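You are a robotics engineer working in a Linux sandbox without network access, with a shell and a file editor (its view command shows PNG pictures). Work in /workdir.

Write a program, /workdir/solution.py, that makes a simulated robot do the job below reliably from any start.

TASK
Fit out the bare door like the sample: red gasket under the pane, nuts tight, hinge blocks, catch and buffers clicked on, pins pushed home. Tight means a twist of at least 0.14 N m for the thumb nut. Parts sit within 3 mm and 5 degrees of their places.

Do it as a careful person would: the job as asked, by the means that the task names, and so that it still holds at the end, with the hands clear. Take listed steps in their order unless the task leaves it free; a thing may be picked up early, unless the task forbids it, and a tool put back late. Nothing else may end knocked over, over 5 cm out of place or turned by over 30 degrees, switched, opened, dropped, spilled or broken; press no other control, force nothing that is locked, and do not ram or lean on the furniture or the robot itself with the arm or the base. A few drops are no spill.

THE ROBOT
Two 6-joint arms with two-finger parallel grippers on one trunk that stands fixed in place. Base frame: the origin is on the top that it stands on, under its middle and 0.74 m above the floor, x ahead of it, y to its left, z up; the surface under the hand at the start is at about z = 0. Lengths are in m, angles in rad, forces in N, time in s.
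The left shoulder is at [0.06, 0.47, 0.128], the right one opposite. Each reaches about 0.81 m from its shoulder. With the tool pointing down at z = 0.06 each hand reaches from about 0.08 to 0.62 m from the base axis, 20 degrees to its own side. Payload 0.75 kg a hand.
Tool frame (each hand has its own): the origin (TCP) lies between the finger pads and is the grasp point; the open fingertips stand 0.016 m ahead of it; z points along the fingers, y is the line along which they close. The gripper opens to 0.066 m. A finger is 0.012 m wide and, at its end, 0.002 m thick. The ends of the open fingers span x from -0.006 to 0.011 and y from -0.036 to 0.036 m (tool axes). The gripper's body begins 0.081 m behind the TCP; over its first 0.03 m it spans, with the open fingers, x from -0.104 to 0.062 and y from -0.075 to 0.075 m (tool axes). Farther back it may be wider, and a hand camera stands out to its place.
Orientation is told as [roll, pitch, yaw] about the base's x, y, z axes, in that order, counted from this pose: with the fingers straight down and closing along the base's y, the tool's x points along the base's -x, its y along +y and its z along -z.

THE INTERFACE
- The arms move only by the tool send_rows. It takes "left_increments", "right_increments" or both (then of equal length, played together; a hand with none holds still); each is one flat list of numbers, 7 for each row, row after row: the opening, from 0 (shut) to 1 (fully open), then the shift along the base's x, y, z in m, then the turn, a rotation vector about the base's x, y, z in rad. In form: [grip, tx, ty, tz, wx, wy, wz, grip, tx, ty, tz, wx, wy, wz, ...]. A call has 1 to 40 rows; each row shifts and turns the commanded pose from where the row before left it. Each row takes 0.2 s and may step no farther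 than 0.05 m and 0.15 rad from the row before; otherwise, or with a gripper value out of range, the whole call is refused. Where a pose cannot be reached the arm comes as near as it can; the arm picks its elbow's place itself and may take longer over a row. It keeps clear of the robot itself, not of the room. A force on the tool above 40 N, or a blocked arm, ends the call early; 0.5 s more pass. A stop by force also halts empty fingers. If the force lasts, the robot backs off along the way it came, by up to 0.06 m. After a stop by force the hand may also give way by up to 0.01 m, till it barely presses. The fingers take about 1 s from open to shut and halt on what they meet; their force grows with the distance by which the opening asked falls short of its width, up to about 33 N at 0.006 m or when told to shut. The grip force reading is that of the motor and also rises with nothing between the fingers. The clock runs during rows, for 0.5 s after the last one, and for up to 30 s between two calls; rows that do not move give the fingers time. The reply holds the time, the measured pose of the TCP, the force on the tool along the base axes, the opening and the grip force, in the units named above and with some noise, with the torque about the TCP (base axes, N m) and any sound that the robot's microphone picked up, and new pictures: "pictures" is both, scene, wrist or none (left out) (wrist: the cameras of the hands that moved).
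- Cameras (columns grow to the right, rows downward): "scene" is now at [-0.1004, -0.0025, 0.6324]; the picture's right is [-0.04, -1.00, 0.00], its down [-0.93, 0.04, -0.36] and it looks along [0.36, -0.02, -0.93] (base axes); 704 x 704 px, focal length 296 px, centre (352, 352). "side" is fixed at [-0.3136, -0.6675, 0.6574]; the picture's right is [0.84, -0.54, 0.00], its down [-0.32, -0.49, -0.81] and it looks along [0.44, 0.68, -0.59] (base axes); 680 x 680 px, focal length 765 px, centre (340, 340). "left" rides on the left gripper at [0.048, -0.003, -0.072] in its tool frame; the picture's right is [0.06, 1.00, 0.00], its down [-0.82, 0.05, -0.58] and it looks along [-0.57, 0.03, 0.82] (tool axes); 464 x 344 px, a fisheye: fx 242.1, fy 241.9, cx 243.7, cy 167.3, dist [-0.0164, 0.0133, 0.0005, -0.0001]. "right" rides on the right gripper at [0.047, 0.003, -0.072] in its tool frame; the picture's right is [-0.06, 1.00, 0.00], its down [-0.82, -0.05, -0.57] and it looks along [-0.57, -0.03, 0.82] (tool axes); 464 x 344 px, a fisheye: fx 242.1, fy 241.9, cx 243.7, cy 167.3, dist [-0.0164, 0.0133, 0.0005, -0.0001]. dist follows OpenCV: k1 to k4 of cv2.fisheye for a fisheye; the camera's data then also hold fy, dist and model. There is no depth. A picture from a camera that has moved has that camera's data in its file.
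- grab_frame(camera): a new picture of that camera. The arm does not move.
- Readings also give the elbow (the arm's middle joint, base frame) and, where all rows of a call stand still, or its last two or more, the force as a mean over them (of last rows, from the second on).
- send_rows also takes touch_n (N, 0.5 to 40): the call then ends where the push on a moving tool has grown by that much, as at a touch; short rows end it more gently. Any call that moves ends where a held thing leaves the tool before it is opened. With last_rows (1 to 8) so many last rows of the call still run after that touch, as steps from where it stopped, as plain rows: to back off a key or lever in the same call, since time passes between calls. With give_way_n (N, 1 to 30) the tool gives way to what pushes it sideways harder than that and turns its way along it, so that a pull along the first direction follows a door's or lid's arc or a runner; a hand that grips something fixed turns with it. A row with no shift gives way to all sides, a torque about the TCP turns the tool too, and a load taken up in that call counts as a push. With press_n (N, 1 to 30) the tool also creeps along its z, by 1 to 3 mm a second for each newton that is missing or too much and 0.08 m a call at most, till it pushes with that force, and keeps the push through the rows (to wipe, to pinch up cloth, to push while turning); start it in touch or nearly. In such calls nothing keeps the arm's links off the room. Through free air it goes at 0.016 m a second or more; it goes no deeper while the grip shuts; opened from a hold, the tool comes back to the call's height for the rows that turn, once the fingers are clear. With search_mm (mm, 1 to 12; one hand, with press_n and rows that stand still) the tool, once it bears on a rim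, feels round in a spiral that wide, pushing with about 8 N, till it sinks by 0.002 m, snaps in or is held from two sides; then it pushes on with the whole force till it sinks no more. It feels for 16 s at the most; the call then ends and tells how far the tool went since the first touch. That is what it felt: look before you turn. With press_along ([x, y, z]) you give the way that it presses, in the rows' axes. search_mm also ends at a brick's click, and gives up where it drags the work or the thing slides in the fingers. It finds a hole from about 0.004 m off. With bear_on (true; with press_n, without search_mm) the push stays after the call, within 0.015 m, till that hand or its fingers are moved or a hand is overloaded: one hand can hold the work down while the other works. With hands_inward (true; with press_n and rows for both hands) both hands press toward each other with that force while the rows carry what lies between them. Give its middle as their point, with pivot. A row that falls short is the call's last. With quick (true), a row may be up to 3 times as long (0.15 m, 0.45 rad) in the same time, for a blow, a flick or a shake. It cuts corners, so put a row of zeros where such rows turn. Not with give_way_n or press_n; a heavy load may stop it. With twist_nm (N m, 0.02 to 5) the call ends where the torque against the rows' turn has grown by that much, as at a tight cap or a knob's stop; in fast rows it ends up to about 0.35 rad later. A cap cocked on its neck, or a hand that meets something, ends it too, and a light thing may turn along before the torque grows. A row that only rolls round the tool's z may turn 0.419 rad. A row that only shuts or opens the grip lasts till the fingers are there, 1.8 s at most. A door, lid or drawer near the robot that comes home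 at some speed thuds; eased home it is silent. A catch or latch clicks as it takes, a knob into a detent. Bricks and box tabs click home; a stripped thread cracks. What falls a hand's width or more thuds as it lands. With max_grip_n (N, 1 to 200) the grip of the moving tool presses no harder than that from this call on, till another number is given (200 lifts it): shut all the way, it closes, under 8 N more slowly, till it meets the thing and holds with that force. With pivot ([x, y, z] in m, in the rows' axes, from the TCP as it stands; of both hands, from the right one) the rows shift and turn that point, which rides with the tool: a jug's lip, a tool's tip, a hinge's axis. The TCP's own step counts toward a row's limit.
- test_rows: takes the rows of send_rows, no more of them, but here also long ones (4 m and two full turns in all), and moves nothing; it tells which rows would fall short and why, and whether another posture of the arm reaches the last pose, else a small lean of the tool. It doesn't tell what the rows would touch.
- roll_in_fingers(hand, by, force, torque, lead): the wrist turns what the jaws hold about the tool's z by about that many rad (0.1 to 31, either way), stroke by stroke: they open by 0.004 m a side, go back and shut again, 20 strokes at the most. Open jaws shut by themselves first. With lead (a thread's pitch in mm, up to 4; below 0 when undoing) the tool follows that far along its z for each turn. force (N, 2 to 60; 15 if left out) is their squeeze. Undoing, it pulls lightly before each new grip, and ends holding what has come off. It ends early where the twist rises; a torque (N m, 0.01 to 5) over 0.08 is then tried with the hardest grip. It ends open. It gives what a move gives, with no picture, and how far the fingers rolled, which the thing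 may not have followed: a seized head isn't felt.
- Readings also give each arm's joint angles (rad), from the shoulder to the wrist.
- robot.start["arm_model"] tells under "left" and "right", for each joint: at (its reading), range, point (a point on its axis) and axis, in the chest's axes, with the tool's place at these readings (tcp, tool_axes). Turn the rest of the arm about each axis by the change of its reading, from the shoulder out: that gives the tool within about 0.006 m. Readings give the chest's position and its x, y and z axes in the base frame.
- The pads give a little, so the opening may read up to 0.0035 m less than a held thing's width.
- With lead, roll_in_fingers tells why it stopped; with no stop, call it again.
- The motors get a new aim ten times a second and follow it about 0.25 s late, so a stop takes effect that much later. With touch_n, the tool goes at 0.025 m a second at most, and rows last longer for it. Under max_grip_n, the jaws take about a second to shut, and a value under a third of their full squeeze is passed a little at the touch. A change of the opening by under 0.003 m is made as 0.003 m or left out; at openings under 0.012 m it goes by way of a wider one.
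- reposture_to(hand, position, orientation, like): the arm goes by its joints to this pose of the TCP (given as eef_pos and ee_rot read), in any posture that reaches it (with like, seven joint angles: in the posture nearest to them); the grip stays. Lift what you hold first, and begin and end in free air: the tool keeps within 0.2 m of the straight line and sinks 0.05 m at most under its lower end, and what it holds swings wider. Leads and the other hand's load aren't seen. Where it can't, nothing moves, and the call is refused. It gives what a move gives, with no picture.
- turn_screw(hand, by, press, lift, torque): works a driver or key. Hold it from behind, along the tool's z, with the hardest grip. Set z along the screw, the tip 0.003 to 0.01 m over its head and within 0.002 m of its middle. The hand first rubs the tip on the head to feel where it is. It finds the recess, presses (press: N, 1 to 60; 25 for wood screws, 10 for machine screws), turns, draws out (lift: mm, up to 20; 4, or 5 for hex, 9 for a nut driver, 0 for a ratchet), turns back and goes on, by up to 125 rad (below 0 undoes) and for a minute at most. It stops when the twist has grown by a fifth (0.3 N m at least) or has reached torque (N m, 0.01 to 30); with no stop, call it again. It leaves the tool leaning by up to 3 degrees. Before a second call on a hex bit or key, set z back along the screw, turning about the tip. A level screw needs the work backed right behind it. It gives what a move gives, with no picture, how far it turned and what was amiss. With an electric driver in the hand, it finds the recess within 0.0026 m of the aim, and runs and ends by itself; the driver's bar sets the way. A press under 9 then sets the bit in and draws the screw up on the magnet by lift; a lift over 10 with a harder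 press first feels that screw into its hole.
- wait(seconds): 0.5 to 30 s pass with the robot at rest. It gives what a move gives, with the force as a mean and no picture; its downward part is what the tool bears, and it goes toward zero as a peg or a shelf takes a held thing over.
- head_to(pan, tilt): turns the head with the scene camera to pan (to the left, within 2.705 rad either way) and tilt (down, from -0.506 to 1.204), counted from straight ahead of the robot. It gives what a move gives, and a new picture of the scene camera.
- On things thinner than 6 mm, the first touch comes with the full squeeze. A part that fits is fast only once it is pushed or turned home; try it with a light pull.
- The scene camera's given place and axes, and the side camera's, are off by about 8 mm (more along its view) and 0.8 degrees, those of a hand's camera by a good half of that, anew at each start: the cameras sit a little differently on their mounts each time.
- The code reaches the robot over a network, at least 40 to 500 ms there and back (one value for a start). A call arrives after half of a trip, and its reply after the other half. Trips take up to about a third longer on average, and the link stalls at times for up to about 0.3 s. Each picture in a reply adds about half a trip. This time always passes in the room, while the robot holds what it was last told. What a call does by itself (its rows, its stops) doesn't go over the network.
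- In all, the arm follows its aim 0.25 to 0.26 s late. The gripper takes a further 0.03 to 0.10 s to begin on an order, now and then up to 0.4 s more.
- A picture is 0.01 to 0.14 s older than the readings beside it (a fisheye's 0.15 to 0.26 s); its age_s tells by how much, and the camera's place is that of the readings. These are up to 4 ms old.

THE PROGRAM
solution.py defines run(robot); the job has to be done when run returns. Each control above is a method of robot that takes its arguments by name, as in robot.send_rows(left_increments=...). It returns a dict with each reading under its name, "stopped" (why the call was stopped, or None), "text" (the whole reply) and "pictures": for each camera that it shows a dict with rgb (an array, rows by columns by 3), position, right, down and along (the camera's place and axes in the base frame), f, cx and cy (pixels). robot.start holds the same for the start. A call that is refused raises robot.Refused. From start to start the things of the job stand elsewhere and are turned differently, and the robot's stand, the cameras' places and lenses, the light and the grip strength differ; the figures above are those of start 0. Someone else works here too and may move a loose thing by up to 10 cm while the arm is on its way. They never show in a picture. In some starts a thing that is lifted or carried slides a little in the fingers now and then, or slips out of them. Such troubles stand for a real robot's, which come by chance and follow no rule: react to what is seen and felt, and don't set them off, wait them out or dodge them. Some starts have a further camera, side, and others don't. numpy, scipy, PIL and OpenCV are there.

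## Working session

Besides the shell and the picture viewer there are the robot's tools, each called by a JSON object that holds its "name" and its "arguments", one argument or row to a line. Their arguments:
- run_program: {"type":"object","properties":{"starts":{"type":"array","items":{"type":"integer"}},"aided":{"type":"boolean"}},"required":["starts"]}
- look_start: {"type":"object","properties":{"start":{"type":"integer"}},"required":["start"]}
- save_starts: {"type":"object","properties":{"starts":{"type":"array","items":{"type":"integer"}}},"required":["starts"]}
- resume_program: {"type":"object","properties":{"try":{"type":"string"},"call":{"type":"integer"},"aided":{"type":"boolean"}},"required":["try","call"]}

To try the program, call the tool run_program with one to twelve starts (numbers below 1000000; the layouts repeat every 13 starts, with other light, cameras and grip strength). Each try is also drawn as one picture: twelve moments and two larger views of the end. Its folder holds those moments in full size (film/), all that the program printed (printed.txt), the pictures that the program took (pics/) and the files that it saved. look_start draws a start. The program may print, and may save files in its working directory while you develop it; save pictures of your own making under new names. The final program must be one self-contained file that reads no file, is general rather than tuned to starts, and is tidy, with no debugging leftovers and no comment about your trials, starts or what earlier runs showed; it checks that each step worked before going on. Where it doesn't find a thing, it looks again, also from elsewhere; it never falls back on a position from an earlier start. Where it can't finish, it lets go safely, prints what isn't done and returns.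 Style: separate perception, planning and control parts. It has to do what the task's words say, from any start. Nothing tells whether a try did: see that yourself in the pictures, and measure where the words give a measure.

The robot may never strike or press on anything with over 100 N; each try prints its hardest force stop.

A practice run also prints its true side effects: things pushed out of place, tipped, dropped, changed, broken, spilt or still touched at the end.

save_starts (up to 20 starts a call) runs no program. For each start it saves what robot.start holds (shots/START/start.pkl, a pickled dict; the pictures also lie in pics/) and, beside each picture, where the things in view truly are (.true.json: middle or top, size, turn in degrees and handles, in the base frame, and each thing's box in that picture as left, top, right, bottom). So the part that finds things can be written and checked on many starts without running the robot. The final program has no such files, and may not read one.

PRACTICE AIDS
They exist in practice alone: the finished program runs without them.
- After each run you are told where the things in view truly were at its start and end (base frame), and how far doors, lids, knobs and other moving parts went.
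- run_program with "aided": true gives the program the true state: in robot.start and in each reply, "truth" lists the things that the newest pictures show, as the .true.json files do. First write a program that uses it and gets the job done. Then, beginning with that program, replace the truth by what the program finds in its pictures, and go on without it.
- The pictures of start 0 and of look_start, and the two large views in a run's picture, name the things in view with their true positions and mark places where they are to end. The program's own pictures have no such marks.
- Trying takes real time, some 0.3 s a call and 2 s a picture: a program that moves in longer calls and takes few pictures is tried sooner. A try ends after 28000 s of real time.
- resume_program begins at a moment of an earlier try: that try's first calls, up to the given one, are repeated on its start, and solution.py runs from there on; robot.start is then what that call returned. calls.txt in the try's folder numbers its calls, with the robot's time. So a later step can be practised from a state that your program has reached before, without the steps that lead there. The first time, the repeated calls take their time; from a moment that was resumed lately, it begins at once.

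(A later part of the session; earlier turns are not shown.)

```bash
cd /workdir && wc -l src/*.py && cat src/10_base.py src/40_plan.py
```

```text
   213 src/10_base.py
   281 src/20_view.py
   124 src/30_calib.py
   139 src/35_parts.py
   223 src/40_plan.py
   273 src/50_control.py
   168 src/60_skills.py
   509 src/65_fitter.py
   127 src/70_job.py
  2057 total
"""Fit out the bare housing door like the sample.

Perception  finds the door and the parts in pictures, and learns from the door's rim and from the
            fingers where each hand and its camera truly are.
Planning    chooses the hand, its turn and a free spot to pass a part over.
Control     moves the soft arms to true poses, and picks, places, screws and pushes.

Poses are 4 x 4 matrices. The door's frame has x along the door, y toward its hinges and z up from the bench.
"""
from copy import copy
from dataclasses import dataclass, replace

import cv2
import numpy as np
from scipy.spatial.transform import Rotation

cv2.setNumThreads(1)

SIDES = ("left", "right")
UP = np.array([0.0, 0.0, 1.0])


class Trouble(Exception):
    """A step did not work out."""


# ======================================================================================================
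# Geometry
# ======================================================================================================

def turn_matrix(vector):
    return cv2.Rodrigues(np.asarray(vector, float))[0]


def turn_vector(matrix):
    return Rotation.from_matrix(matrix).as_rotvec()


def frame(place=(0, 0, 0), turn=(0, 0, 0)):
    """A pose from a place and either a rotation vector or a rotation matrix."""
    pose = np.eye(4)
    pose[:3, :3] = turn if np.ndim(turn) == 2 else turn_matrix(turn)
    pose[:3, 3] = place
    return pose


def flat(x, y, z=0.0, yaw=0.0):
    return frame((x, y, z), (0, 0, yaw))


def inverse(pose):
    return frame(-pose[:3, :3].T @ pose[:3, 3], pose[:3, :3].T)


def apply(pose, points):
    return np.asarray(points) @ pose[:3, :3].T + pose[:3, 3]


def raised(pose, height):
    return frame((0, 0, height)) @ pose


def nudged(pose, twist):
    """The pose shifted and turned about its own origin, along the outer axes."""
    return frame(pose[:3, 3] + twist[:3], turn_matrix(twist[3:]) @ pose[:3, :3])


def gap(start, goal):
    """The twist that nudges start to goal."""
    return np.r_[goal[:3, 3] - start[:3, 3], turn_vector(goal[:3, :3] @ start[:3, :3].T)]


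def yaw_of(pose):
    return np.arctan2(pose[1, 0], pose[0, 0])


def wrap(angle, period=2 * np.pi):
    return (angle + period / 2) % period - period / 2


def length(vector):
    return np.linalg.norm(vector, axis=-1)


def unit(vectors):
    return vectors / (length(vectors)[..., None] + 1e-12)


def slopes(function, at, step=1e-6):
    """A function's value and its Jacobian."""
    value = function(at)
    return value, np.stack([(function(at + step * e) - value) / step for e in np.eye(len(at))], 1)


FINGERS_DOWN = frame(turn=np.diag([-1.0, 1.0, -1.0]))


def hand_pose(x, y, z, yaw):
    """Fingers straight down; the camera looks along the heading yaw."""
    return flat(x, y, z, yaw) @ FINGERS_DOWN


class Chain:
    """The joints of one arm, as its motors read them."""

    MOVING = [0, 1, 3, 4, 5, 6]

    def __init__(self, start, side):
        model, chest = start["arm_model"][side], np.array(start["chest position"])
        self.zero = np.array(model["at"])[self.MOVING]
        self.limits = np.array(model["range"])[self.MOVING].T + [[0.03], [-0.03]]
        self.points = np.array(model["point"])[self.MOVING] + chest
        self.axes = unit(np.array(model["axis"])[self.MOVING])
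        axes = Rotation.from_matrix(np.array(model["tool_axes"]).T).as_matrix()
        self.tool = frame(np.array(model["tcp"]) + chest, axes)
        self.shoulder = self.points[1]

    def walk(self, joints):
        """The tool's pose and its Jacobian."""
        turn, shift, points, axes = np.eye(3), np.zeros(3), [], []
        for point, axis, angle in zip(self.points, self.axes, joints - self.zero):
            points.append(turn @ point + shift)
            axes.append(turn @ axis)
            turn = turn @ turn_matrix(axis * angle)
            shift = points[-1] - turn @ point
        pose = frame(shift, turn) @ self.tool
        return pose, np.vstack([np.cross(axes, pose[:3, 3] - np.array(points)).T, np.array(axes).T])

    def pose(self, joints):
        return self.walk(joints)[0]

    def solve(self, goal, joints):
        """The joints, near the given ones, that bring the tool to the goal or close to it."""
        joints = np.array(joints, float)
        for _ in range(40):
            pose, jacobian = self.walk(joints)
            error = gap(pose, goal)
            if np.abs(error).max() < 1e-6:
                break
            step = np.linalg.solve(jacobian.T @ jacobian + 1e-6 * np.eye(6), jacobian.T @ error)
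            joints += step / max(1.0, np.abs(step).max() / 0.4)
            joints[2] = max(joints[2], 0.3)
        return joints


# ======================================================================================================
# What the things look like
# ======================================================================================================

DOOR_HALF = np.array([0.125, 0.07])
WINDOW_HALF = np.array([0.05, 0.02])
FLOOR_Z, RIM_Z, STUD_Z = 0.002, 0.0145, 0.032
TIP = 0.016                 # the fingertips stand this far ahead of the TCP
FULL_OPENING = 0.066

# Straight edges of a finger's outline in the tool frame, y from its inner face: tip, back and ridge.
FINGER_EDGES = 1e-3 * np.array([[[6.0, -0.3, 19.6], [-3.0, 0.13, 13.3]],
                                [[-3.0, 0.33, 11.4], [-21.6, 5.52, -38.9]],
                                [[8.7, 2.97, 13.2], [15.9, 18.9, -23.2]]])


@dataclass(frozen=True)
class Kind:
    """A kind of part. Its frame lies in the middle of its foot, with x along its length."""
    name: str
    paint: str
    size: tuple
    tips: float             # how far above its foot the fingertips stand when they hold it
    rest: float = 0.0       # the height of its foot on its wooden rack, if it has one
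    round: bool = False
    layers: tuple = ((1, 0), (1, 1))    # the scale and the relative height of the sections that show

    @property
    def bodies(self):
        """The corners of the convex bodies that make up its outline."""
        half, height = np.array(self.size[:2]) / 2, self.size[2]
        angles = np.linspace(0, 2 * np.pi, 32, endpoint=False)
        circle = np.c_[np.cos(angles), np.sin(angles)]
        if self is PIN:
            return [np.vstack([np.c_[np.full(32, x), circle * radius + [0, half[1]]] for x in ends])
                    for radius, ends in ((half[1], (-PIN_HEAD / 2, PIN_HEAD / 2)), (0.0028, (PIN_HEAD / 2, PIN_TIP)))]
        ring = (circle if self.round else np.array([[1, 1], [-1, 1], [-1, -1], [1, -1]])) * half
        return [np.vstack([np.c_[ring * scale, np.full(len(ring), share * height)] for scale, share in self.layers])]

    def lying_on(self, ground):
        """Its height and tilt on a ground of this paint."""
        if ground == "wood":
            return frame((0, 0, self.rest))
        return frame((0, 0, GROUNDS[ground]), (0, PIN_DROOP * (self is PIN), 0))


GROUNDS = {"mat": 0.0, "steel": FLOOR_Z, "green": 0.012}    # heights of the bench, the door's floor and its pane
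PIN_HEAD, PIN_TIP = 0.012, 0.044    # a pin's frame lies under the middle of its head, x toward its tip
PIN_DROOP = 0.08                    # the tilt of a pin that lies on a flat ground

GASKET = Kind("gasket", "red", (0.116, 0.052, 0.004), 0.0, rest=0.016)
PANE = Kind("pane", "green", (0.116, 0.052, 0.006), 0.001, rest=0.016)
BAR = Kind("glazing bar", "blue", (0.104, 0.020, 0.008), 0.002)
NUT = Kind("thumb nut", "brass", (0.020, 0.020, 0.014), 0.004, round=True, layers=((1, 0.95), (1, 1)))
BLOCK = Kind("hinge block", "black", (0.024, 0.018, 0.033), 0.016)
CATCH = Kind("catch", "white", (0.036, 0.014, 0.018), 0.006)
BUFFER = Kind("buffer", "black", (0.015, 0.015, 0.018), 0.007, round=True, layers=((1, 0), (1, 0.8), (0.8, 1)))
PIN = Kind("hinge pin", "chrome", (0.050, 0.012, 0.012), 0.002, rest=0.014)
KINDS = (GASKET, PANE, BAR, NUT, BLOCK, CATCH, BUFFER, PIN)


@dataclass(eq=False)
class Part:
    """A loose part, and the paint of the ground that it lies on."""
    kind: Kind
    pose: np.ndarray
    ground: str
    propped: bool = False   # it rests on other things, at the height and tilt of its pose


# ======================================================================================================
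# Planning
# ======================================================================================================

@dataclass(frozen=True, eq=False)
class Seat:
    """Where a part belongs, in the door's frame."""
    kind: Kind
    place: tuple
    entry: float = 0.0          # how far short of its place the part first meets its guides
    yaws: tuple = (0, np.pi)    # the turns at which it may be brought in, the better ones first

    def pose(self, yaw=None):
        return flat(*self.place, self.yaws[0] if yaw is None else yaw)

    def __str__(self):
        return f"{self.kind.name} at ({1e3 * self.place[0]:.0f}, {1e3 * self.place[1]:.0f}) mm on the door"


ACROSS = (np.pi / 2, -np.pi / 2)
SLANTED = (np.pi / 4, -np.pi / 4, 3 * np.pi / 4, -3 * np.pi / 4)
ANY = tuple(np.radians(np.arange(0, 360, 30)))

SEATS = (Seat(GASKET, (0, 0, 0.002), 0.008), Seat(PANE, (0, 0, 0.006), 0.005),
         *(Seat(BAR, (0, v, 0.012), 0.020) for v in (0.031, -0.031)),
         *(Seat(NUT, (u, v, 0.020), 0.012, ANY) for u in (0.036, -0.036) for v in (0.031, -0.031)),
         *(Seat(BLOCK, (u, 0.052, 0.002), 0.007) for u in (-0.098, 0.098)),
         Seat(CATCH, (0, -0.057, 0.002), 0.007),
         *(Seat(BUFFER, (u, v, 0.002), 0.009, yaws + SLANTED)
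           for u in (0.104, -0.104) for v, yaws in ((0, (0, np.pi)), (-0.052, ACROSS))),
         *(Seat(PIN, (u, 0.052, 0.020), PIN_TIP - PIN_HEAD / 2, (yaw,)) for u, yaw in ((-0.08, np.pi), (0.08, 0))))

REACH = 0.565               # from the shoulder to the wrist, seen from above
WRIST = 0.2                 # from the wrist to the TCP
CARRY_Z = 0.085             # the TCP's height on its way
FINGERTIPS = np.array([0.003, 0, TIP])

# Points on the widest parts of the hand, in the tool frame: its rail, its bracket and its camera.
HULL = 1e-3 * np.array([[x, y, -81] for x in (-30, 16, 62) for y in (-75, -38, 0, 38, 75)]
                       + [[x, y, z] for x, z in ((-104, -81), (-67, -81), (75, -60)) for y in (-20, 20)])
OPEN_TIPS = FINGERTIPS + [[0, -0.036, 0], [0, 0.036, 0]]


@dataclass(frozen=True)
class Grasp:
    """A way to hold a part: turned about the upright, and leaning about the line along which the fingers close."""
    kind: Kind
    turn: float = 0.0
    lean: float = 0.0

    @property
    def crosswise(self):
        """Whether the fingers hold other sides than those that stay free on the door."""
        return not self.kind.round and abs(np.sin(self.turn)) > 0.5

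    @property
    def width(self):
        if self.kind is PIN:
            return 0.006
        return self.kind.size[0 if (self.kind is CATCH) != self.crosswise else 1]

    @property
    def opening(self):
        return min(self.width + 0.014, FULL_OPENING)

    @property
    def final(self):
        """Whether the part can go to its seat in this grasp."""
        return not self.crosswise and (not self.lean or self.kind in (GASKET, PANE, BAR))

    @property
    def tool(self):
        """The tool's pose in the part's frame. A pin is held by its shaft, its tip under the camera."""
        along, yaw = {PIN: (0.015, np.pi), CATCH: (0, np.pi / 2)}.get(self.kind, (0, 0))
        pads = flat(along, 0, self.kind.tips + 0.005 * abs(self.lean), yaw + self.turn) @ frame(turn=(0, self.lean, 0))
        return pads @ FINGERS_DOWN @ frame(-FINGERTIPS * [self.kind is not NUT, 1, 1])


def grasps_of(kind):
    turns = ANY if kind.round else (0, np.pi) + ACROSS if kind in (BLOCK, CATCH) else (0,) if kind is PIN else (0, np.pi)
    return [Grasp(kind, turn, lean) for turn in turns for lean in (0, 0.3, -0.3, 0.55, -0.55)]


def hover(pose, height=CARRY_Z):
    """The pose drawn back along the fingers to a height."""
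    return pose @ frame((0, 0, (height - pose[2, 3]) / pose[2, 2]))


def reaches(arm, pose):
    """Whether the pose lies within the arm's length and the turn of its wrist."""
    return (length(apply(pose, (0, 0, -WRIST))[:2] - arm.chain.shoulder[:2]) < REACH
            and abs(arm.joints_for(pose)[5]) < 2.85)


def stand_clearance(stand, pose):
    """How far the hand keeps from the sloping stand and the sample on it."""
    front, right, left = stand
    x, y, z = apply(pose, np.vstack([HULL, OPEN_TIPS])).T
    return np.max([(z - 0.075 - 1.19 * (x - front)) / 1.55, right - y, y - left], axis=0).min()


def awkwardness(arm, stand, pose):
    """The cost of a pose: near the stand, the mast or the arm's own foot, or with far to turn. Infinite if barred."""
    room = stand_clearance(stand, pose)
    if room < 0.004 or not reaches(arm, pose):
        return np.inf
    hull = apply(pose, HULL)[:, :2]
    rooms = np.array([room, length(hull).min() - 0.02, length(hull - arm.chain.shoulder[:2]).min() - 0.06])
    return 60 * np.maximum(0.025 - rooms, 0).sum() + 0.15 * abs(arm.joints_for(pose)[5] - arm.joints[5])


def crowding(view, part, grasp):
    """The share of the ground under the open fingers that other things take up in a picture."""
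    steps = np.linspace(0, 0.02, 9)
    spots = np.array([(x, sign * (grasp.opening / 2 - 0.003 + step), TIP)
                      for step in steps for x in (-0.007, -0.002, 0.003, 0.008, 0.013) for sign in (-1, 1)])
    spots = apply(part.pose @ grasp.tool, spots) * [1, 1, 0] + UP * (part.pose[2, 3] + 0.003)
    pixels = view.project(spots)
    free = np.maximum(view.sample(view.paint(part.ground), pixels), view.sample(view.paint("mat"), pixels))
    known = view.sample(view.without(part.kind, part.pose).clear, pixels) * view.shows(pixels)
    return np.average((1 - free) * known, weights=np.repeat(np.linspace(3, 0.5, len(steps)), 10))


def plan_route(arm, stand, goal, opening, height=CARRY_Z):
    """Poses that lead over the things on the bench to above the goal; None if the arm cannot get down to it."""
    here = arm.pose
    lift = [hover(here, height)] if here[2, 3] < height - 0.01 else []
    open_spot = np.array([0.2, np.sign(arm.chain.shoulder[1]) * 0.22, 0.14])
    detour = [hover(here, max(here[2, 3], 0.12)), arm.swung(here, open_spot), arm.swung(goal, open_spot),
              hover(goal, 0.12)]
    margin = [goal] + [frame((x, y, -0.01)) @ goal for x, y in 0.004 * np.array([(1, 1), (-1, 1), (-1, -1), (1, -1)])]
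    if length((hover(goal) - hover(here))[:2, 3]) < 0.01 and length(gap(here, goal)[3:]) < 0.1:
        lift = []
    for route in (lift + [hover(goal, height)], detour + [hover(goal, height)]):
        path = arm.path(route, 0.04, 0.3)
        if (min(stand_clearance(stand, arm.chain.pose(joints)) for joints in path[len(path) // 4:]) > 0
                and arm.can_follow(route + margin, opening)):
            return route
    return None


def best_of(arm, stand, options, opening, height=CARRY_Z):
    """The cheapest of (choice, tool pose, extra cost) that the arm gets to, and the route; None if there is none."""
    costs = [awkwardness(arm, stand, pose) + extra for _, pose, extra in options]
    for index in np.argsort(costs)[:30]:
        choice, pose, _ = options[index]
        route = np.isfinite(costs[index]) and plan_route(arm, stand, pose, opening(choice), height)
        if route:
            return choice, route
    return None


def plan_grasp(arm, stand, part, view=None, height=CARRY_Z):
    options = [(grasp, part.pose @ grasp.tool,
                3 * (not grasp.final) + 4 * abs(grasp.lean) + (15 * crowding(view, part, grasp) if view else 0))
               for grasp in grasps_of(part.kind)]
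    return best_of(arm, stand, options, lambda grasp: grasp.opening, height)


def plan_seating(arm, stand, door, seat, held):
    """The turn at which a part that lies so in the hand is brought to its seat, and the route there."""
    options = [(yaw, door @ seat.pose(yaw) @ inverse(held), 1.5 * (seat.kind is BUFFER and yaw in SLANTED))
               for yaw in seat.yaws]
    if seat.kind is PIN:    # the hand goes as far as the block
        options = [(yaw, door @ seat.pose(yaw) @ flat(-0.014 * bool(seat.entry), 0) @ inverse(held),
                    abs(wrap(yaw, np.pi))) for yaw in seat.yaws]
    return best_of(arm, stand, options, lambda _: Grasp(seat.kind).opening)


def plan_stroke(arm, stand):
    """The least and the greatest roll of the wrist at which the hand, where it is, keeps clear of things."""
    def free(roll):
        poses = [arm.pose @ flat(0, 0, 0, angle) for angle in np.linspace(0, roll - arm.roll, 12)]
        return min(stand_clearance(stand, pose) for pose in poses) > 0.004 and arm.can_roll(roll - arm.roll)

    return [next((roll for roll in np.linspace(end, arm.roll, 5)[:-1] if free(roll)), arm.roll) for end in (-2.85, 2.85)]


def passing_seat(kind, door, giver, taker):
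    """A spot between the glazing bars where one hand can lay a part for another."""
    def stretch(u):
        return max(length(apply(door, (u, 0, 0))[:2] - arm.chain.shoulder[:2]) for arm in (giver, taker))

    middle = min(np.linspace(-1, 1, 9) * {PIN: 0.008, BLOCK: 0.014}.get(kind, 0.03), key=stretch)
    place, yaws = (middle, 0, GROUNDS["green"]), (0, np.pi) if kind is CATCH else ACROSS
    if kind is PIN:     # it can be taken one way round only
        yaws = [yaw for yaw in (0, np.pi, 0.25, -0.25, np.pi + 0.25, np.pi - 0.25)
                if all(reaches(taker, door @ flat(*place, yaw + off) @ Grasp(PIN).tool) for off in (-0.2, 0.2))]
    return Seat(kind, place, 0, tuple(yaws))


def plan_view(arm, stand, place):
    """The route to a pose from which the hand's camera overlooks a place on the bench."""
    offset = place[:2] - arm.chain.shoulder[:2]
    spot = arm.chain.shoulder[:2] + unit(offset) * np.clip(length(offset), 0.2, 0.5)
    poses = [hand_pose(*unit(spot) * max(length(spot), 0.15), 0.16, yaw) for yaw in ANY]
    plan = best_of(arm, stand, [(pose, pose, 0) for pose in poses], lambda _: FULL_OPENING, 0.16)
    return plan and plan[1]


def plan_pin_view(arm, stand, door, seat):
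    """The route to a pose from which a pin's tip is seen to stand out beyond the door's rim."""
    options = []
    for yaw in seat.yaws[0] + np.array([np.pi / 2, 0, -np.pi / 2]):
        camera = np.array([np.sign(seat.place[0]) * 0.055, seat.place[1] - 0.02 * np.sin(yaw), 0.075])
        pose = door @ hand_pose(*camera, yaw) @ frame((-0.048, 0, 0))
        options.append((pose, pose, 0))
    return best_of(arm, stand, options, lambda _: FULL_OPENING)


def plan_hold(arm, stand, spot, other):
    """A pose, leaning away from the other hand's pose, at which the shut fingers press on a spot; and the route."""
    away = unit((spot - other[:3, 3]) * [1, 1, 0])
    options = []
    for lean in (0.5, 0.65):
        for yaw in ANY:
            pose = frame(spot, lean * np.cross(UP, away)) @ hand_pose(0, 0, 0, yaw) @ frame(-FINGERTIPS)
            hull = apply(pose, HULL)
            apart = length(hull[:, None] - apply(other, HULL)).min()
            options.append((pose, pose, 100 * max(0.06 - apart, 0) + 200 * max(0.05 - hull[:, 2].min(), 0) + lean))
    return best_of(arm, stand, options, lambda _: 0, 0.11)
```

```bash
cd /workdir && cat src/50_control.py
```

```text
# ======================================================================================================
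# Control: the arms
# ======================================================================================================

class Arm:
    """Brings one hand to true poses: it takes up the joints' play and corrects by the readings."""

    PLAY = 1e-3 * np.array([4.2, 11.7, 7.5, 1.5, 1.5, 5.4])
    SAG = 1e-3 * np.array([0, -14, -12, 0, 0, 0])
    FINE = [1, 3, 4, 5]     # the joints that make small moves well; the others move in jerks
    STILL = np.zeros(6)

    def __init__(self, rig, side):
        self.rig, self.side, self.calibration = rig, side, rig.calibration
        self.chain = rig.calibration.chains[side]
        self.joints, self.slack, self.lag, self.opening = None, np.zeros(6), np.zeros(6), FULL_OPENING
        self.grasp = self.held = None   # how it holds a part, and that part's pose in the tool frame
        self.origin = None              # that part as it lay before
        self.overhang = 0.0             # how much farther the fingertips reach than they seem to
        self.axis = -UP                 # the tool's z as commanded; only turns about it leave the other joints still
        self.mirror = np.sign(self.chain.axes[5] @ self.chain.tool[:3, 2])
        self.read(rig.robot.start)

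    def read(self, reply):
        near = np.array(reply[self.side + "_joint angles"])[Chain.MOVING]
        joints = self.chain.solve(read_pose(reply, self.side), near)
        if self.joints is not None and np.abs(joints - self.joints).max() > 0.002:
            self.calibration.travelled(self.side, joints - self.joints)
        self.joints, self.width = joints, reply[self.side + "_grip_width"]
        self.force = np.array(reply[self.side + "_contact_force"])
        self.torque = np.array(reply[self.side + "_ft_torque"])

    @property
    def pose(self):
        return self.calibration.tool(self.side, self.joints)

    @property
    def roll(self):
        """The last joint's angle, counted the way in which a nut is tightened."""
        return self.mirror * self.joints[5]

    def heading(self, place):
        offset = place - self.chain.shoulder
        return np.arctan2(offset[1], offset[0])

    def swung(self, pose, place):
        """The pose taken to another place without a roll of the wrist."""
        return frame(place, turn_matrix(UP * wrap(self.heading(place) - self.heading(pose[:3, 3]))) @ pose[:3, :3])

    def joints_for(self, goal):
        heading = self.heading(goal[:3, 3])
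        near = [self.mirror * heading, 0.2, 1.5, 0, 1.4, self.mirror * wrap(heading - yaw_of(goal @ FINGERS_DOWN))]
        return self.calibration.joints_for(self.side, goal, np.array(near))

    def between(self, first, last, step, turn_step=0.12):
        """Joint readings, without the first, along a straight line that bends only to go round the shoulder."""
        poses = [self.chain.pose(joints) for joints in (first, last)]
        x, y, z = np.transpose([pose[:3, 3] - self.chain.shoulder for pose in poses])
        radii, headings, change = np.hypot(x, y), np.arctan2(y, x), last - first
        turn = abs(change[0] - change[5]) + abs(change[3]) + abs(change[1] + change[2] + change[4])
        count = int(np.ceil(max(length(gap(*poses)[:3]) / step, turn / min(turn_step, 8 * step), 1)))
        path = []
        for share in np.arange(1, count) / count:
            shares, sweep = np.array([1 - share, share]), np.ptp(headings) / np.pi
            chord = np.sinc(sweep) / np.sum(shares * np.sinc(shares * sweep) / radii)
            radius, heading = np.clip(chord, min(*radii, 0.22), max(radii)), shares @ headings
            place = self.chain.shoulder + [radius * np.cos(heading), radius * np.sin(heading), shares @ z]
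            joints = first + share * change
            path.append(self.chain.solve(frame(place, self.chain.pose(joints)[:3, :3]), joints))
        return path + [last]

    def path(self, goals, step, turn_step=0.12):
        path = [self.joints]
        for goal in goals:
            path += self.between(path[-1], self.joints_for(goal), step, turn_step)
        return path[1:]

    def rows_along(self, path):
        """The rows that lead the joints along the path, and the slack that each leaves in them."""
        joints, slack = self.joints, self.slack
        pose, rows, slacks = self.chain.pose(joints + slack + self.SAG), [], []
        for target in path:
            slack = np.clip(slack + self.PLAY * (target - joints) / 4e-4, -self.PLAY, self.PLAY)
            joints, command = target, self.chain.pose(target + slack + self.SAG)
            twist = gap(pose, command)
            pieces = int(max(length(twist[:3]) / 0.049, length(twist[3:]) / 0.148)) + 1
            rows += [twist / pieces] * pieces
            slacks += [slack] * pieces
            pose = command
        return rows, slacks

    def increments(self, rows, opening):
        share = np.clip(opening / FULL_OPENING, 0, 1)
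        return {self.side + "_increments": [float(value) for row in rows for value in (share, *row)]}

    def can_play(self, rows, opening):
        """Whether the arm gets through these rows without meeting its limits or the robot."""
        try:
            return "fall short" not in self.rig.robot.test_rows(**self.increments(rows, opening))["text"]
        except self.rig.robot.Refused:
            return False

    def can_follow(self, goals, opening):
        poses = [self.chain.pose(joints) for joints in [self.joints] + self.path(goals, 0.09, 0.6)]
        return self.can_play([gap(a, b) for a, b in zip(poses, poses[1:])], opening)

    def can_roll(self, angle):
        return self.can_play(self.roll_rows(angle, 0.4), self.opening)

    def send(self, rows, **options):
        reply = self.rig.call("send_rows", **self.increments(rows, self.opening), **options)
        if not reply["stopped"]:
            for row in rows:
                self.axis = turn_matrix(row[3:]) @ self.axis
        elif "twist_nm" not in options:
            self.axis = self.chain.pose(self.joints + self.SAG)[:3, 2]
        return reply

    def follow(self, path, still=0, pictures=None):
        path = np.clip(path, *self.chain.limits)
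        rows, slacks = self.rows_along(path)
        rows = rows + [self.STILL] * still
        for first in range(0, len(rows), 40):
            last = first + 40 >= len(rows)
            reply = self.send(rows[first:first + 40], **({"pictures": pictures} if pictures and last else {}))
            self.slack = slacks[:first + 40][-1]
            if reply["stopped"]:
                raise Trouble(f"the {self.side} hand was stopped: {reply['stopped']}")
        self.lag = path[-1] - self.joints
        if length(gap(self.chain.pose(self.joints), self.chain.pose(path[-1]))[:3]) > 0.03:
            raise Trouble(f"the {self.side} hand falls short")
        return reply

    def move(self, *goals, step=0.035, **options):
        return self.follow(self.path(goals, step), **options)

    def miss(self, goal, point=(0, 0, TIP)):
        """How far a point of the tool is from where the goal has it, and the turn that is missing."""
        return np.r_[apply(goal, point) - apply(self.pose, point), gap(self.pose, goal)[3:]]

    def fine_turns(self, shift, yaw, point):
        """The turns of the fine joints that shift a point of the tool and turn it about the upright; the lean caused."""
        pose, jacobian = self.chain.walk(self.joints)
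        rates = np.vstack([jacobian[:3] + np.cross(jacobian[3:].T, pose[:3, :3] @ point).T, jacobian[5]])
        change = np.zeros(6)
        change[self.FINE] = np.linalg.solve(rates[:, self.FINE], np.r_[shift, yaw])
        return change, jacobian[3:5] @ change

    def aim(self, goal, point, back):
        """Stand off the goal by a small shift, so that the fine joints alone can bring the point there."""
        for _ in range(3):
            off = self.joints_for(goal) + self.fine_turns(back, 0, point)[0]
            self.follow(self.between(self.joints, off, 0.01), still=1)
            miss = self.miss(goal, point)
            lean = miss[3:5] - self.fine_turns(miss[:3], miss[5], point)[1]
            if length(lean) < 0.012 and length(miss[:3] + back) < 0.6 * length(back):
                return

    def steer(self, point, *goals):
        """Bring a point of the tool through nearby goals with the fine joints alone."""
        path = [self.joints]
        for goal in goals:
            miss = self.miss(goal, point)
            joints = self.joints + self.fine_turns(miss[:3], miss[5], point)[0]
            count = int(np.abs(joints - path[-1])[[1, 4]].max() / 0.009) + 1
            path += list(np.linspace(path[-1], joints, count + 1)[1:])
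        return self.follow(path[1:], still=1)

    def sink(self, point, goal):
        """Lower a point of the tool in gentle dips till it is below the goal. False if it is held up on the way."""
        radius = length(self.pose[:2, 3] - self.chain.shoulder[:2])
        dip = np.clip(0.0035 * (radius / 0.35) ** 2, 0.003, 0.007)
        heights, excess = [-self.miss(goal, point)[2]], 0.0
        while heights[-1] > 0:
            self.steer(point, raised(goal, heights[-1] - dip))
            heights.append(-self.miss(goal, point)[2])
            share = (heights[-2] - heights[-1]) / dip
            excess = excess + self.lag * np.eye(6)[1] if share < 0.7 else 0.0
            note('    dip %.1f: %.2f' % (dip * 1e3, share), self.miss(goal, point)[:3] * -1e3, 'F', self.force)  #DEV
            if share < 0.35 and len(heights) > 2:
                break
        self.slack = self.slack + excess
        return heights[-1] <= 0

    def ease_off(self):
        """Take back what the hand presses with after sink."""
        self.follow([self.joints])

    def touch(self, goal):
        """Set the shut fingers down on what lies at the goal."""
        self.aim(goal, FINGERTIPS, 0.005 * UP)
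        return not self.sink(FINGERTIPS, raised(goal, -0.005))

    def roll_rows(self, angle, step):
        count = int(abs(angle) / step) + 1
        return [np.r_[0, 0, 0, self.axis * angle / count]] * count

    def roll_to(self, roll, step=0.41, still=0, **options):
        """Turn the last joint alone."""
        angle = roll - self.roll
        self.slack = np.r_[self.slack[:5], self.mirror * np.sign(angle) * self.PLAY[5]]
        return self.send(self.roll_rows(angle, step) + [self.STILL] * still, **options)

    def find_axis(self, roll):
        """Roll by about half a turn in free air, and learn the commanded axis from how the wrist sways."""
        joints, angle = self.joints, roll - self.roll
        self.roll_to(roll, still=1)
        across = np.linalg.svd(self.axis[None])[2][1:].T
        rates = np.linalg.inv(self.chain.walk(joints)[1])[3:5, 3:]
        sway = rates @ np.cross(self.axis, ((turn_matrix(self.axis * angle) - np.eye(3)) @ across).T).T
        error = across @ np.linalg.solve(sway, (self.joints - joints)[3:5])
        note('  axis error', error * 1e3, 'sway', (self.joints - joints) * 1e3)  #DEV
        self.axis = unit(self.axis + turn_matrix(self.axis * angle) @ error)

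    def press(self, force, along=-UP, rows=8, **options):
        """Creep along a direction until the hand pushes with this force."""
        return self.send([self.STILL] * rows, press_n=force, press_along=[float(x) for x in along], **options)

    def grip(self, opening):
        self.opening = opening
        return self.send([self.STILL])

    def view(self, reply=None):
        """What the hand's camera shows, in a reply or now."""
        reply = reply or self.rig.robot.grab_frame(camera=self.side)
        view = View(reply["pictures"][self.side])
        view.pose = self.calibration.camera(self.side, self.joints)
        view.clear = finger_cover(view, self.calibration.mount(self.side), self.width)
        return view

    def look(self, *goals, **options):
        return self.view(self.move(*goals, still=2, pictures="wrist", **options))

    @property
    def parking(self):
        side = np.sign(self.chain.shoulder[1])
        return hand_pose(0.30, 0.62 * side, 0.2, 0.5 * side)

    def park(self):
        """Lift the hand and take it out of the way of the other hand and of the head's camera."""
        here, side = self.pose, np.sign(self.chain.shoulder[1])
        if length(gap(here, self.parking)[:3]) > 0.05:
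            beside = [self.swung(here, np.array([0.2, 0.24 * side, 0.18]))] if here[1, 3] * side < 0.2 else []
            self.move(hover(here, max(here[2, 3], 0.11)), *beside, self.parking, step=0.045)


class Rig:
    """The robot, with all that is known of where its hands and the door are."""

    def __init__(self, robot):
        self.robot = robot
        self.calibration = Calibration(robot.start)
        self.arms = [Arm(self, side) for side in ("right", "left")]
        self.sounds, self.done = [], []

    def other(self, arm):
        return self.arms[1 - self.arms.index(arm)]

    def heard(self, sound):
        return any(sound in str(sounds) for sounds in self.sounds)

    def call(self, control, **arguments):
        try:
            reply = getattr(self.robot, control)(**arguments)
        except self.robot.Refused as refusal:
            raise Trouble(f"a move was refused: {refusal}") from refusal
        for arm in self.arms:
            arm.read(reply)
        if reply.get("heard"):
            self.sounds.append(reply["heard"])
        return reply
```

```bash
cd /workdir && cat src/60_skills.py src/70_job.py
```

```text
# ======================================================================================================
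# Control: looking about
# ======================================================================================================

class Lookout:
    """Takes the cameras to where they see the door and the parts."""

    # Places (ahead, to the arm's side, up) and turns from which a hand learns where it truly is.
    TOUR = ((0, 0.05, 0.10, -1.4), (-0.02, 0.03, 0.11, -2.8), (0, 0.07, 0.08, 1.3), (0.03, 0.09, 0.07, 0),
            (-0.02, 0.04, 0.07, -0.7))
    # Places on each side of the bench over which a lost part is looked for.
    SWEEP = ((0.06, 0.1), (0.02, 0.26), (0.18, 0.22), (0.32, 0.2), (0.26, 0.38))

    def __init__(self, rig):
        self.rig, self.calibration = rig, rig.calibration
        for arm in rig.arms:
            arm.park()
        picture = self.scene()
        self.door_from_scene(View(picture))
        for arm in rig.arms:
            self.tour(arm)
        self.bench = Bench(picture, self.calibration.door)

    def scene(self):
        return self.rig.robot.grab_frame(camera="scene")["pictures"]["scene"]

    def door_from_scene(self, view):
        door, score = search_door(view, (0.2, 0), (0.2, 0.25), np.radians(np.arange(-180, 0, 3)))
        note('scene door', score, door[:2, 3] * 1e3, np.degrees(yaw_of(door)))  #DEV
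        self.calibration.assume(self.calibration.DOOR, door, 0.01, 0.06)

    def over_door(self, arm, ahead, aside, height, yaw):
        side, shoulder = np.sign(arm.chain.shoulder[1]), arm.chain.shoulder[:2]
        offset = self.calibration.door[:2, 3] + [ahead, side * aside] - shoulder
        return hand_pose(*(shoulder + unit(offset) * min(length(offset), 0.53)), height, side * yaw)

    def tour(self, arm):
        view = arm.look(self.over_door(arm, 0, 0.04, 0.15, 0))
        self.calibration.learn_fingers(view, arm.side, arm.width)
        view.pose = self.calibration.camera(arm.side, arm.joints)
        if not self.search_door(arm, view):
            self.find_door(arm)
        for place in self.TOUR:
            goal = self.over_door(arm, *place)
            if arm.can_follow([goal], arm.opening):
                self.see_door(arm, arm.look(goal), (16, 8, 4, 3))
        self.feel_floor(arm)
        arm.park()

    def feel_floor(self, arm):
        """Touch the door's floor, to learn how far the fingertips truly reach."""
        def goal():
            spot = min(apply(self.calibration.door, [(u, 0.02, FLOOR_Z) for u in (-0.08, 0.08)]),
                       key=lambda place: length(place - arm.chain.shoulder))
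            return hand_pose(*spot, arm.heading(spot)) @ frame(-FINGERTIPS)

        arm.opening = 0.04
        if arm.can_follow([hover(goal()), goal()], 0) and self.see_door(arm, arm.look(hover(goal()), raised(goal(), 0.03))):
            arm.grip(0)
            if arm.touch(raised(goal(), 0.002)):
                arm.overhang = -arm.miss(goal())[2]
            note('OVERHANG', arm.side, '%.1f' % (arm.overhang * 1e3))  #DEV
            arm.move(raised(goal(), 0.025), step=0.01)

    def see_door(self, arm, view, reaches=(8, 4, 3)):
        """Sharpen the door's pose from a hand's picture. False if the door is not where it was."""
        before = inverse(self.calibration.door) @ arm.pose  #DEV
        open_view = view.without(arm.grasp.kind, arm.pose @ arm.held) if arm.grasp else view
        fit = self.calibration.learn_door(open_view, arm.side, arm.joints, reaches)
        note('  door', 'ok' if fit else 'REJECTED', fs(self.calibration.last), gap(before, inverse(self.calibration.door) @ arm.pose) * 1e3)  #DEV
        view.pose = self.calibration.camera(arm.side, arm.joints)
        return fit is not None

    def look_at_door(self, arm, *goals, **options):
        """Move, and take a picture by which the door, that may have been pushed a little, is placed anew."""
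        view = arm.look(*goals, **options)
        self.calibration.doubt(self.calibration.DOOR, 0.002, 0.015)
        if self.see_door(arm, view, (16, 8, 4, 3)):
            return view
        self.calibration.doubt(self.calibration.DOOR, 0.01, 0.06)
        if self.search_door(arm, view):
            return view
        self.find_door(arm)
        view = arm.look(hover(goals[-1], 0.11), goals[-1])
        self.see_door(arm, view)
        return view

    def search_door(self, arm, view):
        door = self.calibration.door
        seen, score = search_door(view, door[:2, 3], (0.06, 0.06), yaw_of(door) + np.radians(np.arange(-16, 17, 2)))
        note('  search door %.2f' % score, gap(door, seen) * 1e3)  #DEV
        if score < 0.15:
            return False
        self.calibration.learn_roughly(arm.side, arm.joints, seen)
        view.pose = self.calibration.camera(arm.side, arm.joints)
        return self.see_door(arm, view, (16, 8, 4, 3))

    def find_door(self, arm):
        """Look for the door anew from above; if need be, with the head's camera first."""
        self.rig.other(arm).park()
        for attempt, yaw in enumerate((0, -0.8, 0.5)):
            if attempt:
                arm.park()
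                self.door_from_scene(View(self.scene()))
            self.calibration.doubt(self.calibration.DOOR, 0.02, 0.12)
            if self.search_door(arm, arm.look(hover(arm.pose, max(arm.pose[2, 3], 0.1)),
                                              self.over_door(arm, 0, 0.04, 0.15, yaw))):
                return
        raise Trouble("the door is not to be found")

    def survey(self):
        for arm in self.rig.arms:
            arm.park()
        self.bench.update(self.scene(), self.calibration.door)

    def locate(self, arm, view, part):
        """The part where a hand's picture truly shows it near its supposed pose, or None."""
        kind, calibration = part.kind, self.calibration
        calibration.assume(calibration.PART, part.pose, 0.004, 1e-4 if kind.round else 0.1)
        lie = inverse(calibration.place(calibration.PART)) @ part.pose
        fit = calibration.learn_part(view, arm.side, arm.joints, kind, lie)
        pose = calibration.place(calibration.PART) @ lie
        note('  locate', kind.name, part.ground, fs(fit), gap(part.pose, pose) * 1e3)  #DEV
        view.pose = calibration.camera(arm.side, arm.joints)
        return replace(part, pose=pose) if fit and fit.share > 0.5 else None

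    def spot(self, arm, view, kind, near):
        """The loose part of a kind that a hand's picture shows closest to a place, or None."""
        door = self.calibration.door
        grounds = ("mat", "steel", "green") if on_door(door, near, 0.1) else ("mat",)
        parts = spot_parts(view, kind, near[:2], (0.12, 0.12), grounds)
        for part in sorted(parts, key=lambda part: length((part.pose[:3, 3] - near)[:2])):
            place = part.pose[:3, 3]
            seated = any(seat.kind.paint == kind.paint and length((apply(door, seat.place) - place)[:2]) < 0.018
                         for seat in self.rig.done)
            if not seated and on_door(door, place) == (part.ground in ("steel", "green")):
                part = self.locate(arm, view, part)
                if part:
                    return part
        return None

    def recognise(self, arm, view, part):
        """The part as a hand's picture shows it, where it is thought to lie or near by; or None."""
        if part.propped or part.ground == "green":
            return self.locate(arm, view, part) or self.spot(arm, view, part.kind, part.pose[:3, 3])
        return self.spot(arm, view, part.kind, part.pose[:3, 3]) or self.locate(arm, view, part)

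    def look_for(self, arm, kind, place):
        """Look down on a place from higher up. Gives the picture and the part in it, or None for either."""
        arm.opening = FULL_OPENING
        route = plan_view(arm, self.bench.stand, place)
        view = route and arm.look(*route)
        return view, view and self.spot(arm, view, kind, place)

    def search(self, kind):
        """Go over the door and the bench with the hands' cameras until a loose part of a kind shows."""
        door = self.calibration.door
        ends = sorted(apply(door, [(u, 0, 0) for u in (-0.07, 0.07)]), key=lambda place: place[1])
        for arm, end in zip(self.rig.arms, ends):
            self.rig.other(arm).park()
            side = np.sign(arm.chain.shoulder[1])
            for place in [end] + [np.array([x, side * y, 0]) for x, y in self.SWEEP]:
                part = self.look_for(arm, kind, place)[1]
                if part:
                    return part
        raise Trouble(f"no loose {kind.name} is to be found")


# ======================================================================================================
# The job
# ======================================================================================================

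class Job:
    """Goes through the seats in their order, and tries again where a step fails."""

    TRIES = 10
    SKILLS = {GASKET: Laying, PANE: Laying, BAR: Laying, NUT: Screwing,
              BLOCK: Clicking, CATCH: Clicking, BUFFER: Clicking, PIN: Pinning}

    def __init__(self, rig):
        self.rig, self.calibration = rig, rig.calibration
        self.lookout = Lookout(rig)
        self.handler = Handler(rig, self.lookout)
        self.wanted = None  # the loose part that is to be taken next, about where it lies
        self.misses = []    # the poses at which parts were looked for in vain

    def nearest_arm(self, place):
        return min(self.rig.arms, key=lambda arm: length(place[:2] - arm.chain.shoulder[:2]))

    def holder(self):
        return next((arm for arm in self.rig.arms if arm.grasp), None)

    def effort(self, arm, part):
        return min(awkwardness(arm, self.handler.stand, part.pose @ grasp.tool) for grasp in grasps_of(part.kind))

    def taker(self, part):
        """The nearer arm, unless only the other one gets at the part."""
        arm = self.nearest_arm(part.pose[:3, 3])
        other = self.rig.other(arm)
        return other if np.isinf(self.effort(arm, part)) and np.isfinite(self.effort(other, part)) else arm

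    def choose(self, kind):
        """The loose part of a kind that is easiest to get at."""
        def missed(part):
            return sum(length((part.pose - pose)[:2, 3]) < 0.03 for pose in self.misses)

        for again in (False, True):
            if again:
                self.lookout.survey()
            parts = [part for part in self.lookout.bench.parts if part.kind is kind and missed(part) < 2]
            if parts:
                return min(parts, key=lambda part: self.effort(self.taker(part), part) + 5 * missed(part))
        return self.lookout.search(kind)

    def fetch(self, seat):
        """Get a part into a hand that can bring it to the seat. Gives that arm."""
        arm = self.holder()
        if not arm:
            self.wanted = self.wanted or self.choose(seat.kind)
            arm = self.taker(self.wanted)
        for _ in range(4):
            if not arm.grasp:
                self.handler.take(arm, self.wanted)
            self.wanted = None
            if arm.grasp.final and plan_seating(arm, self.handler.stand, self.calibration.door, seat, arm.held):
                return arm
            if self.SKILLS[seat.kind] is Laying:
                break
            taker = self.nearest_arm(apply(self.calibration.door, seat.place))
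            self.wanted, arm = self.handler.pass_on(arm, taker), taker
        raise Trouble("no hand can bring it there")

    def regroup(self):
        """After a failed step: free and lift the hands, and see what they still hold."""
        for arm in self.rig.arms:
            here = arm.pose
            if not arm.grasp and arm.opening == 0 and arm.width > 0.003:
                arm.grip(arm.width + 0.01)
            if not arm.grasp and here[2, 3] < CARRY_Z:
                arm.move(raised(here, 0.02), hover(here, 0.11), step=0.015)
        arm = self.holder()
        if arm:
            self.wanted, here = None, arm.pose
            self.handler.check_hold(arm, arm.look(raised(here, 0.01), hover(here, max(here[2, 3], 0.1)), step=0.015))

    def fit(self, seat):
        skill, arm = self.SKILLS[seat.kind](self.rig, self.lookout), None
        self.wanted, self.misses = None, []
        for attempt in range(self.TRIES):
            try:
                if attempt:
                    self.regroup()
                if not arm:
                    if self.holder() and attempt % 3 == 2:
                        self.wanted = self.handler.put_back(self.holder())
                    holder = self.fetch(seat)
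                    skill.put(holder, seat)
                    arm = holder
                skill.finish(arm, seat)
                self.rig.done.append(seat)
                return
            except Trouble as trouble:
                note('TROUBLE', trouble)  #DEV
                print(f"The {seat}: {trouble}.")
                if isinstance(trouble, Lost):
                    self.misses += [self.wanted.pose] if self.wanted and not trouble.part else []
                    arm, self.wanted = None, trouble.part
                    if not trouble.part:
                        self.lookout.bench.parts = []
        raise Trouble(f"the {seat} could not be fitted")

    def work(self):
        try:
            for seat in SEATS:
                if seat not in self.rig.done:  #DEV
                    self.fit(seat)  #DEV
                continue  #DEV
                self.fit(seat)
        finally:
            if self.holder():
                self.handler.put_back(self.holder())


def run(robot):
    rig = Rig(robot)
    robot.rig = rig  #DEV
    for step in (lambda: Job(rig).work(), *(arm.park for arm in rig.arms)):
        try:
            step()
        except Trouble as trouble:
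            print(f"Stopped: {trouble}.")
    missing = [str(seat) for seat in SEATS if seat not in rig.done]
    print("Not done: " + "; ".join(missing) if missing else "The door is fitted out.")
```

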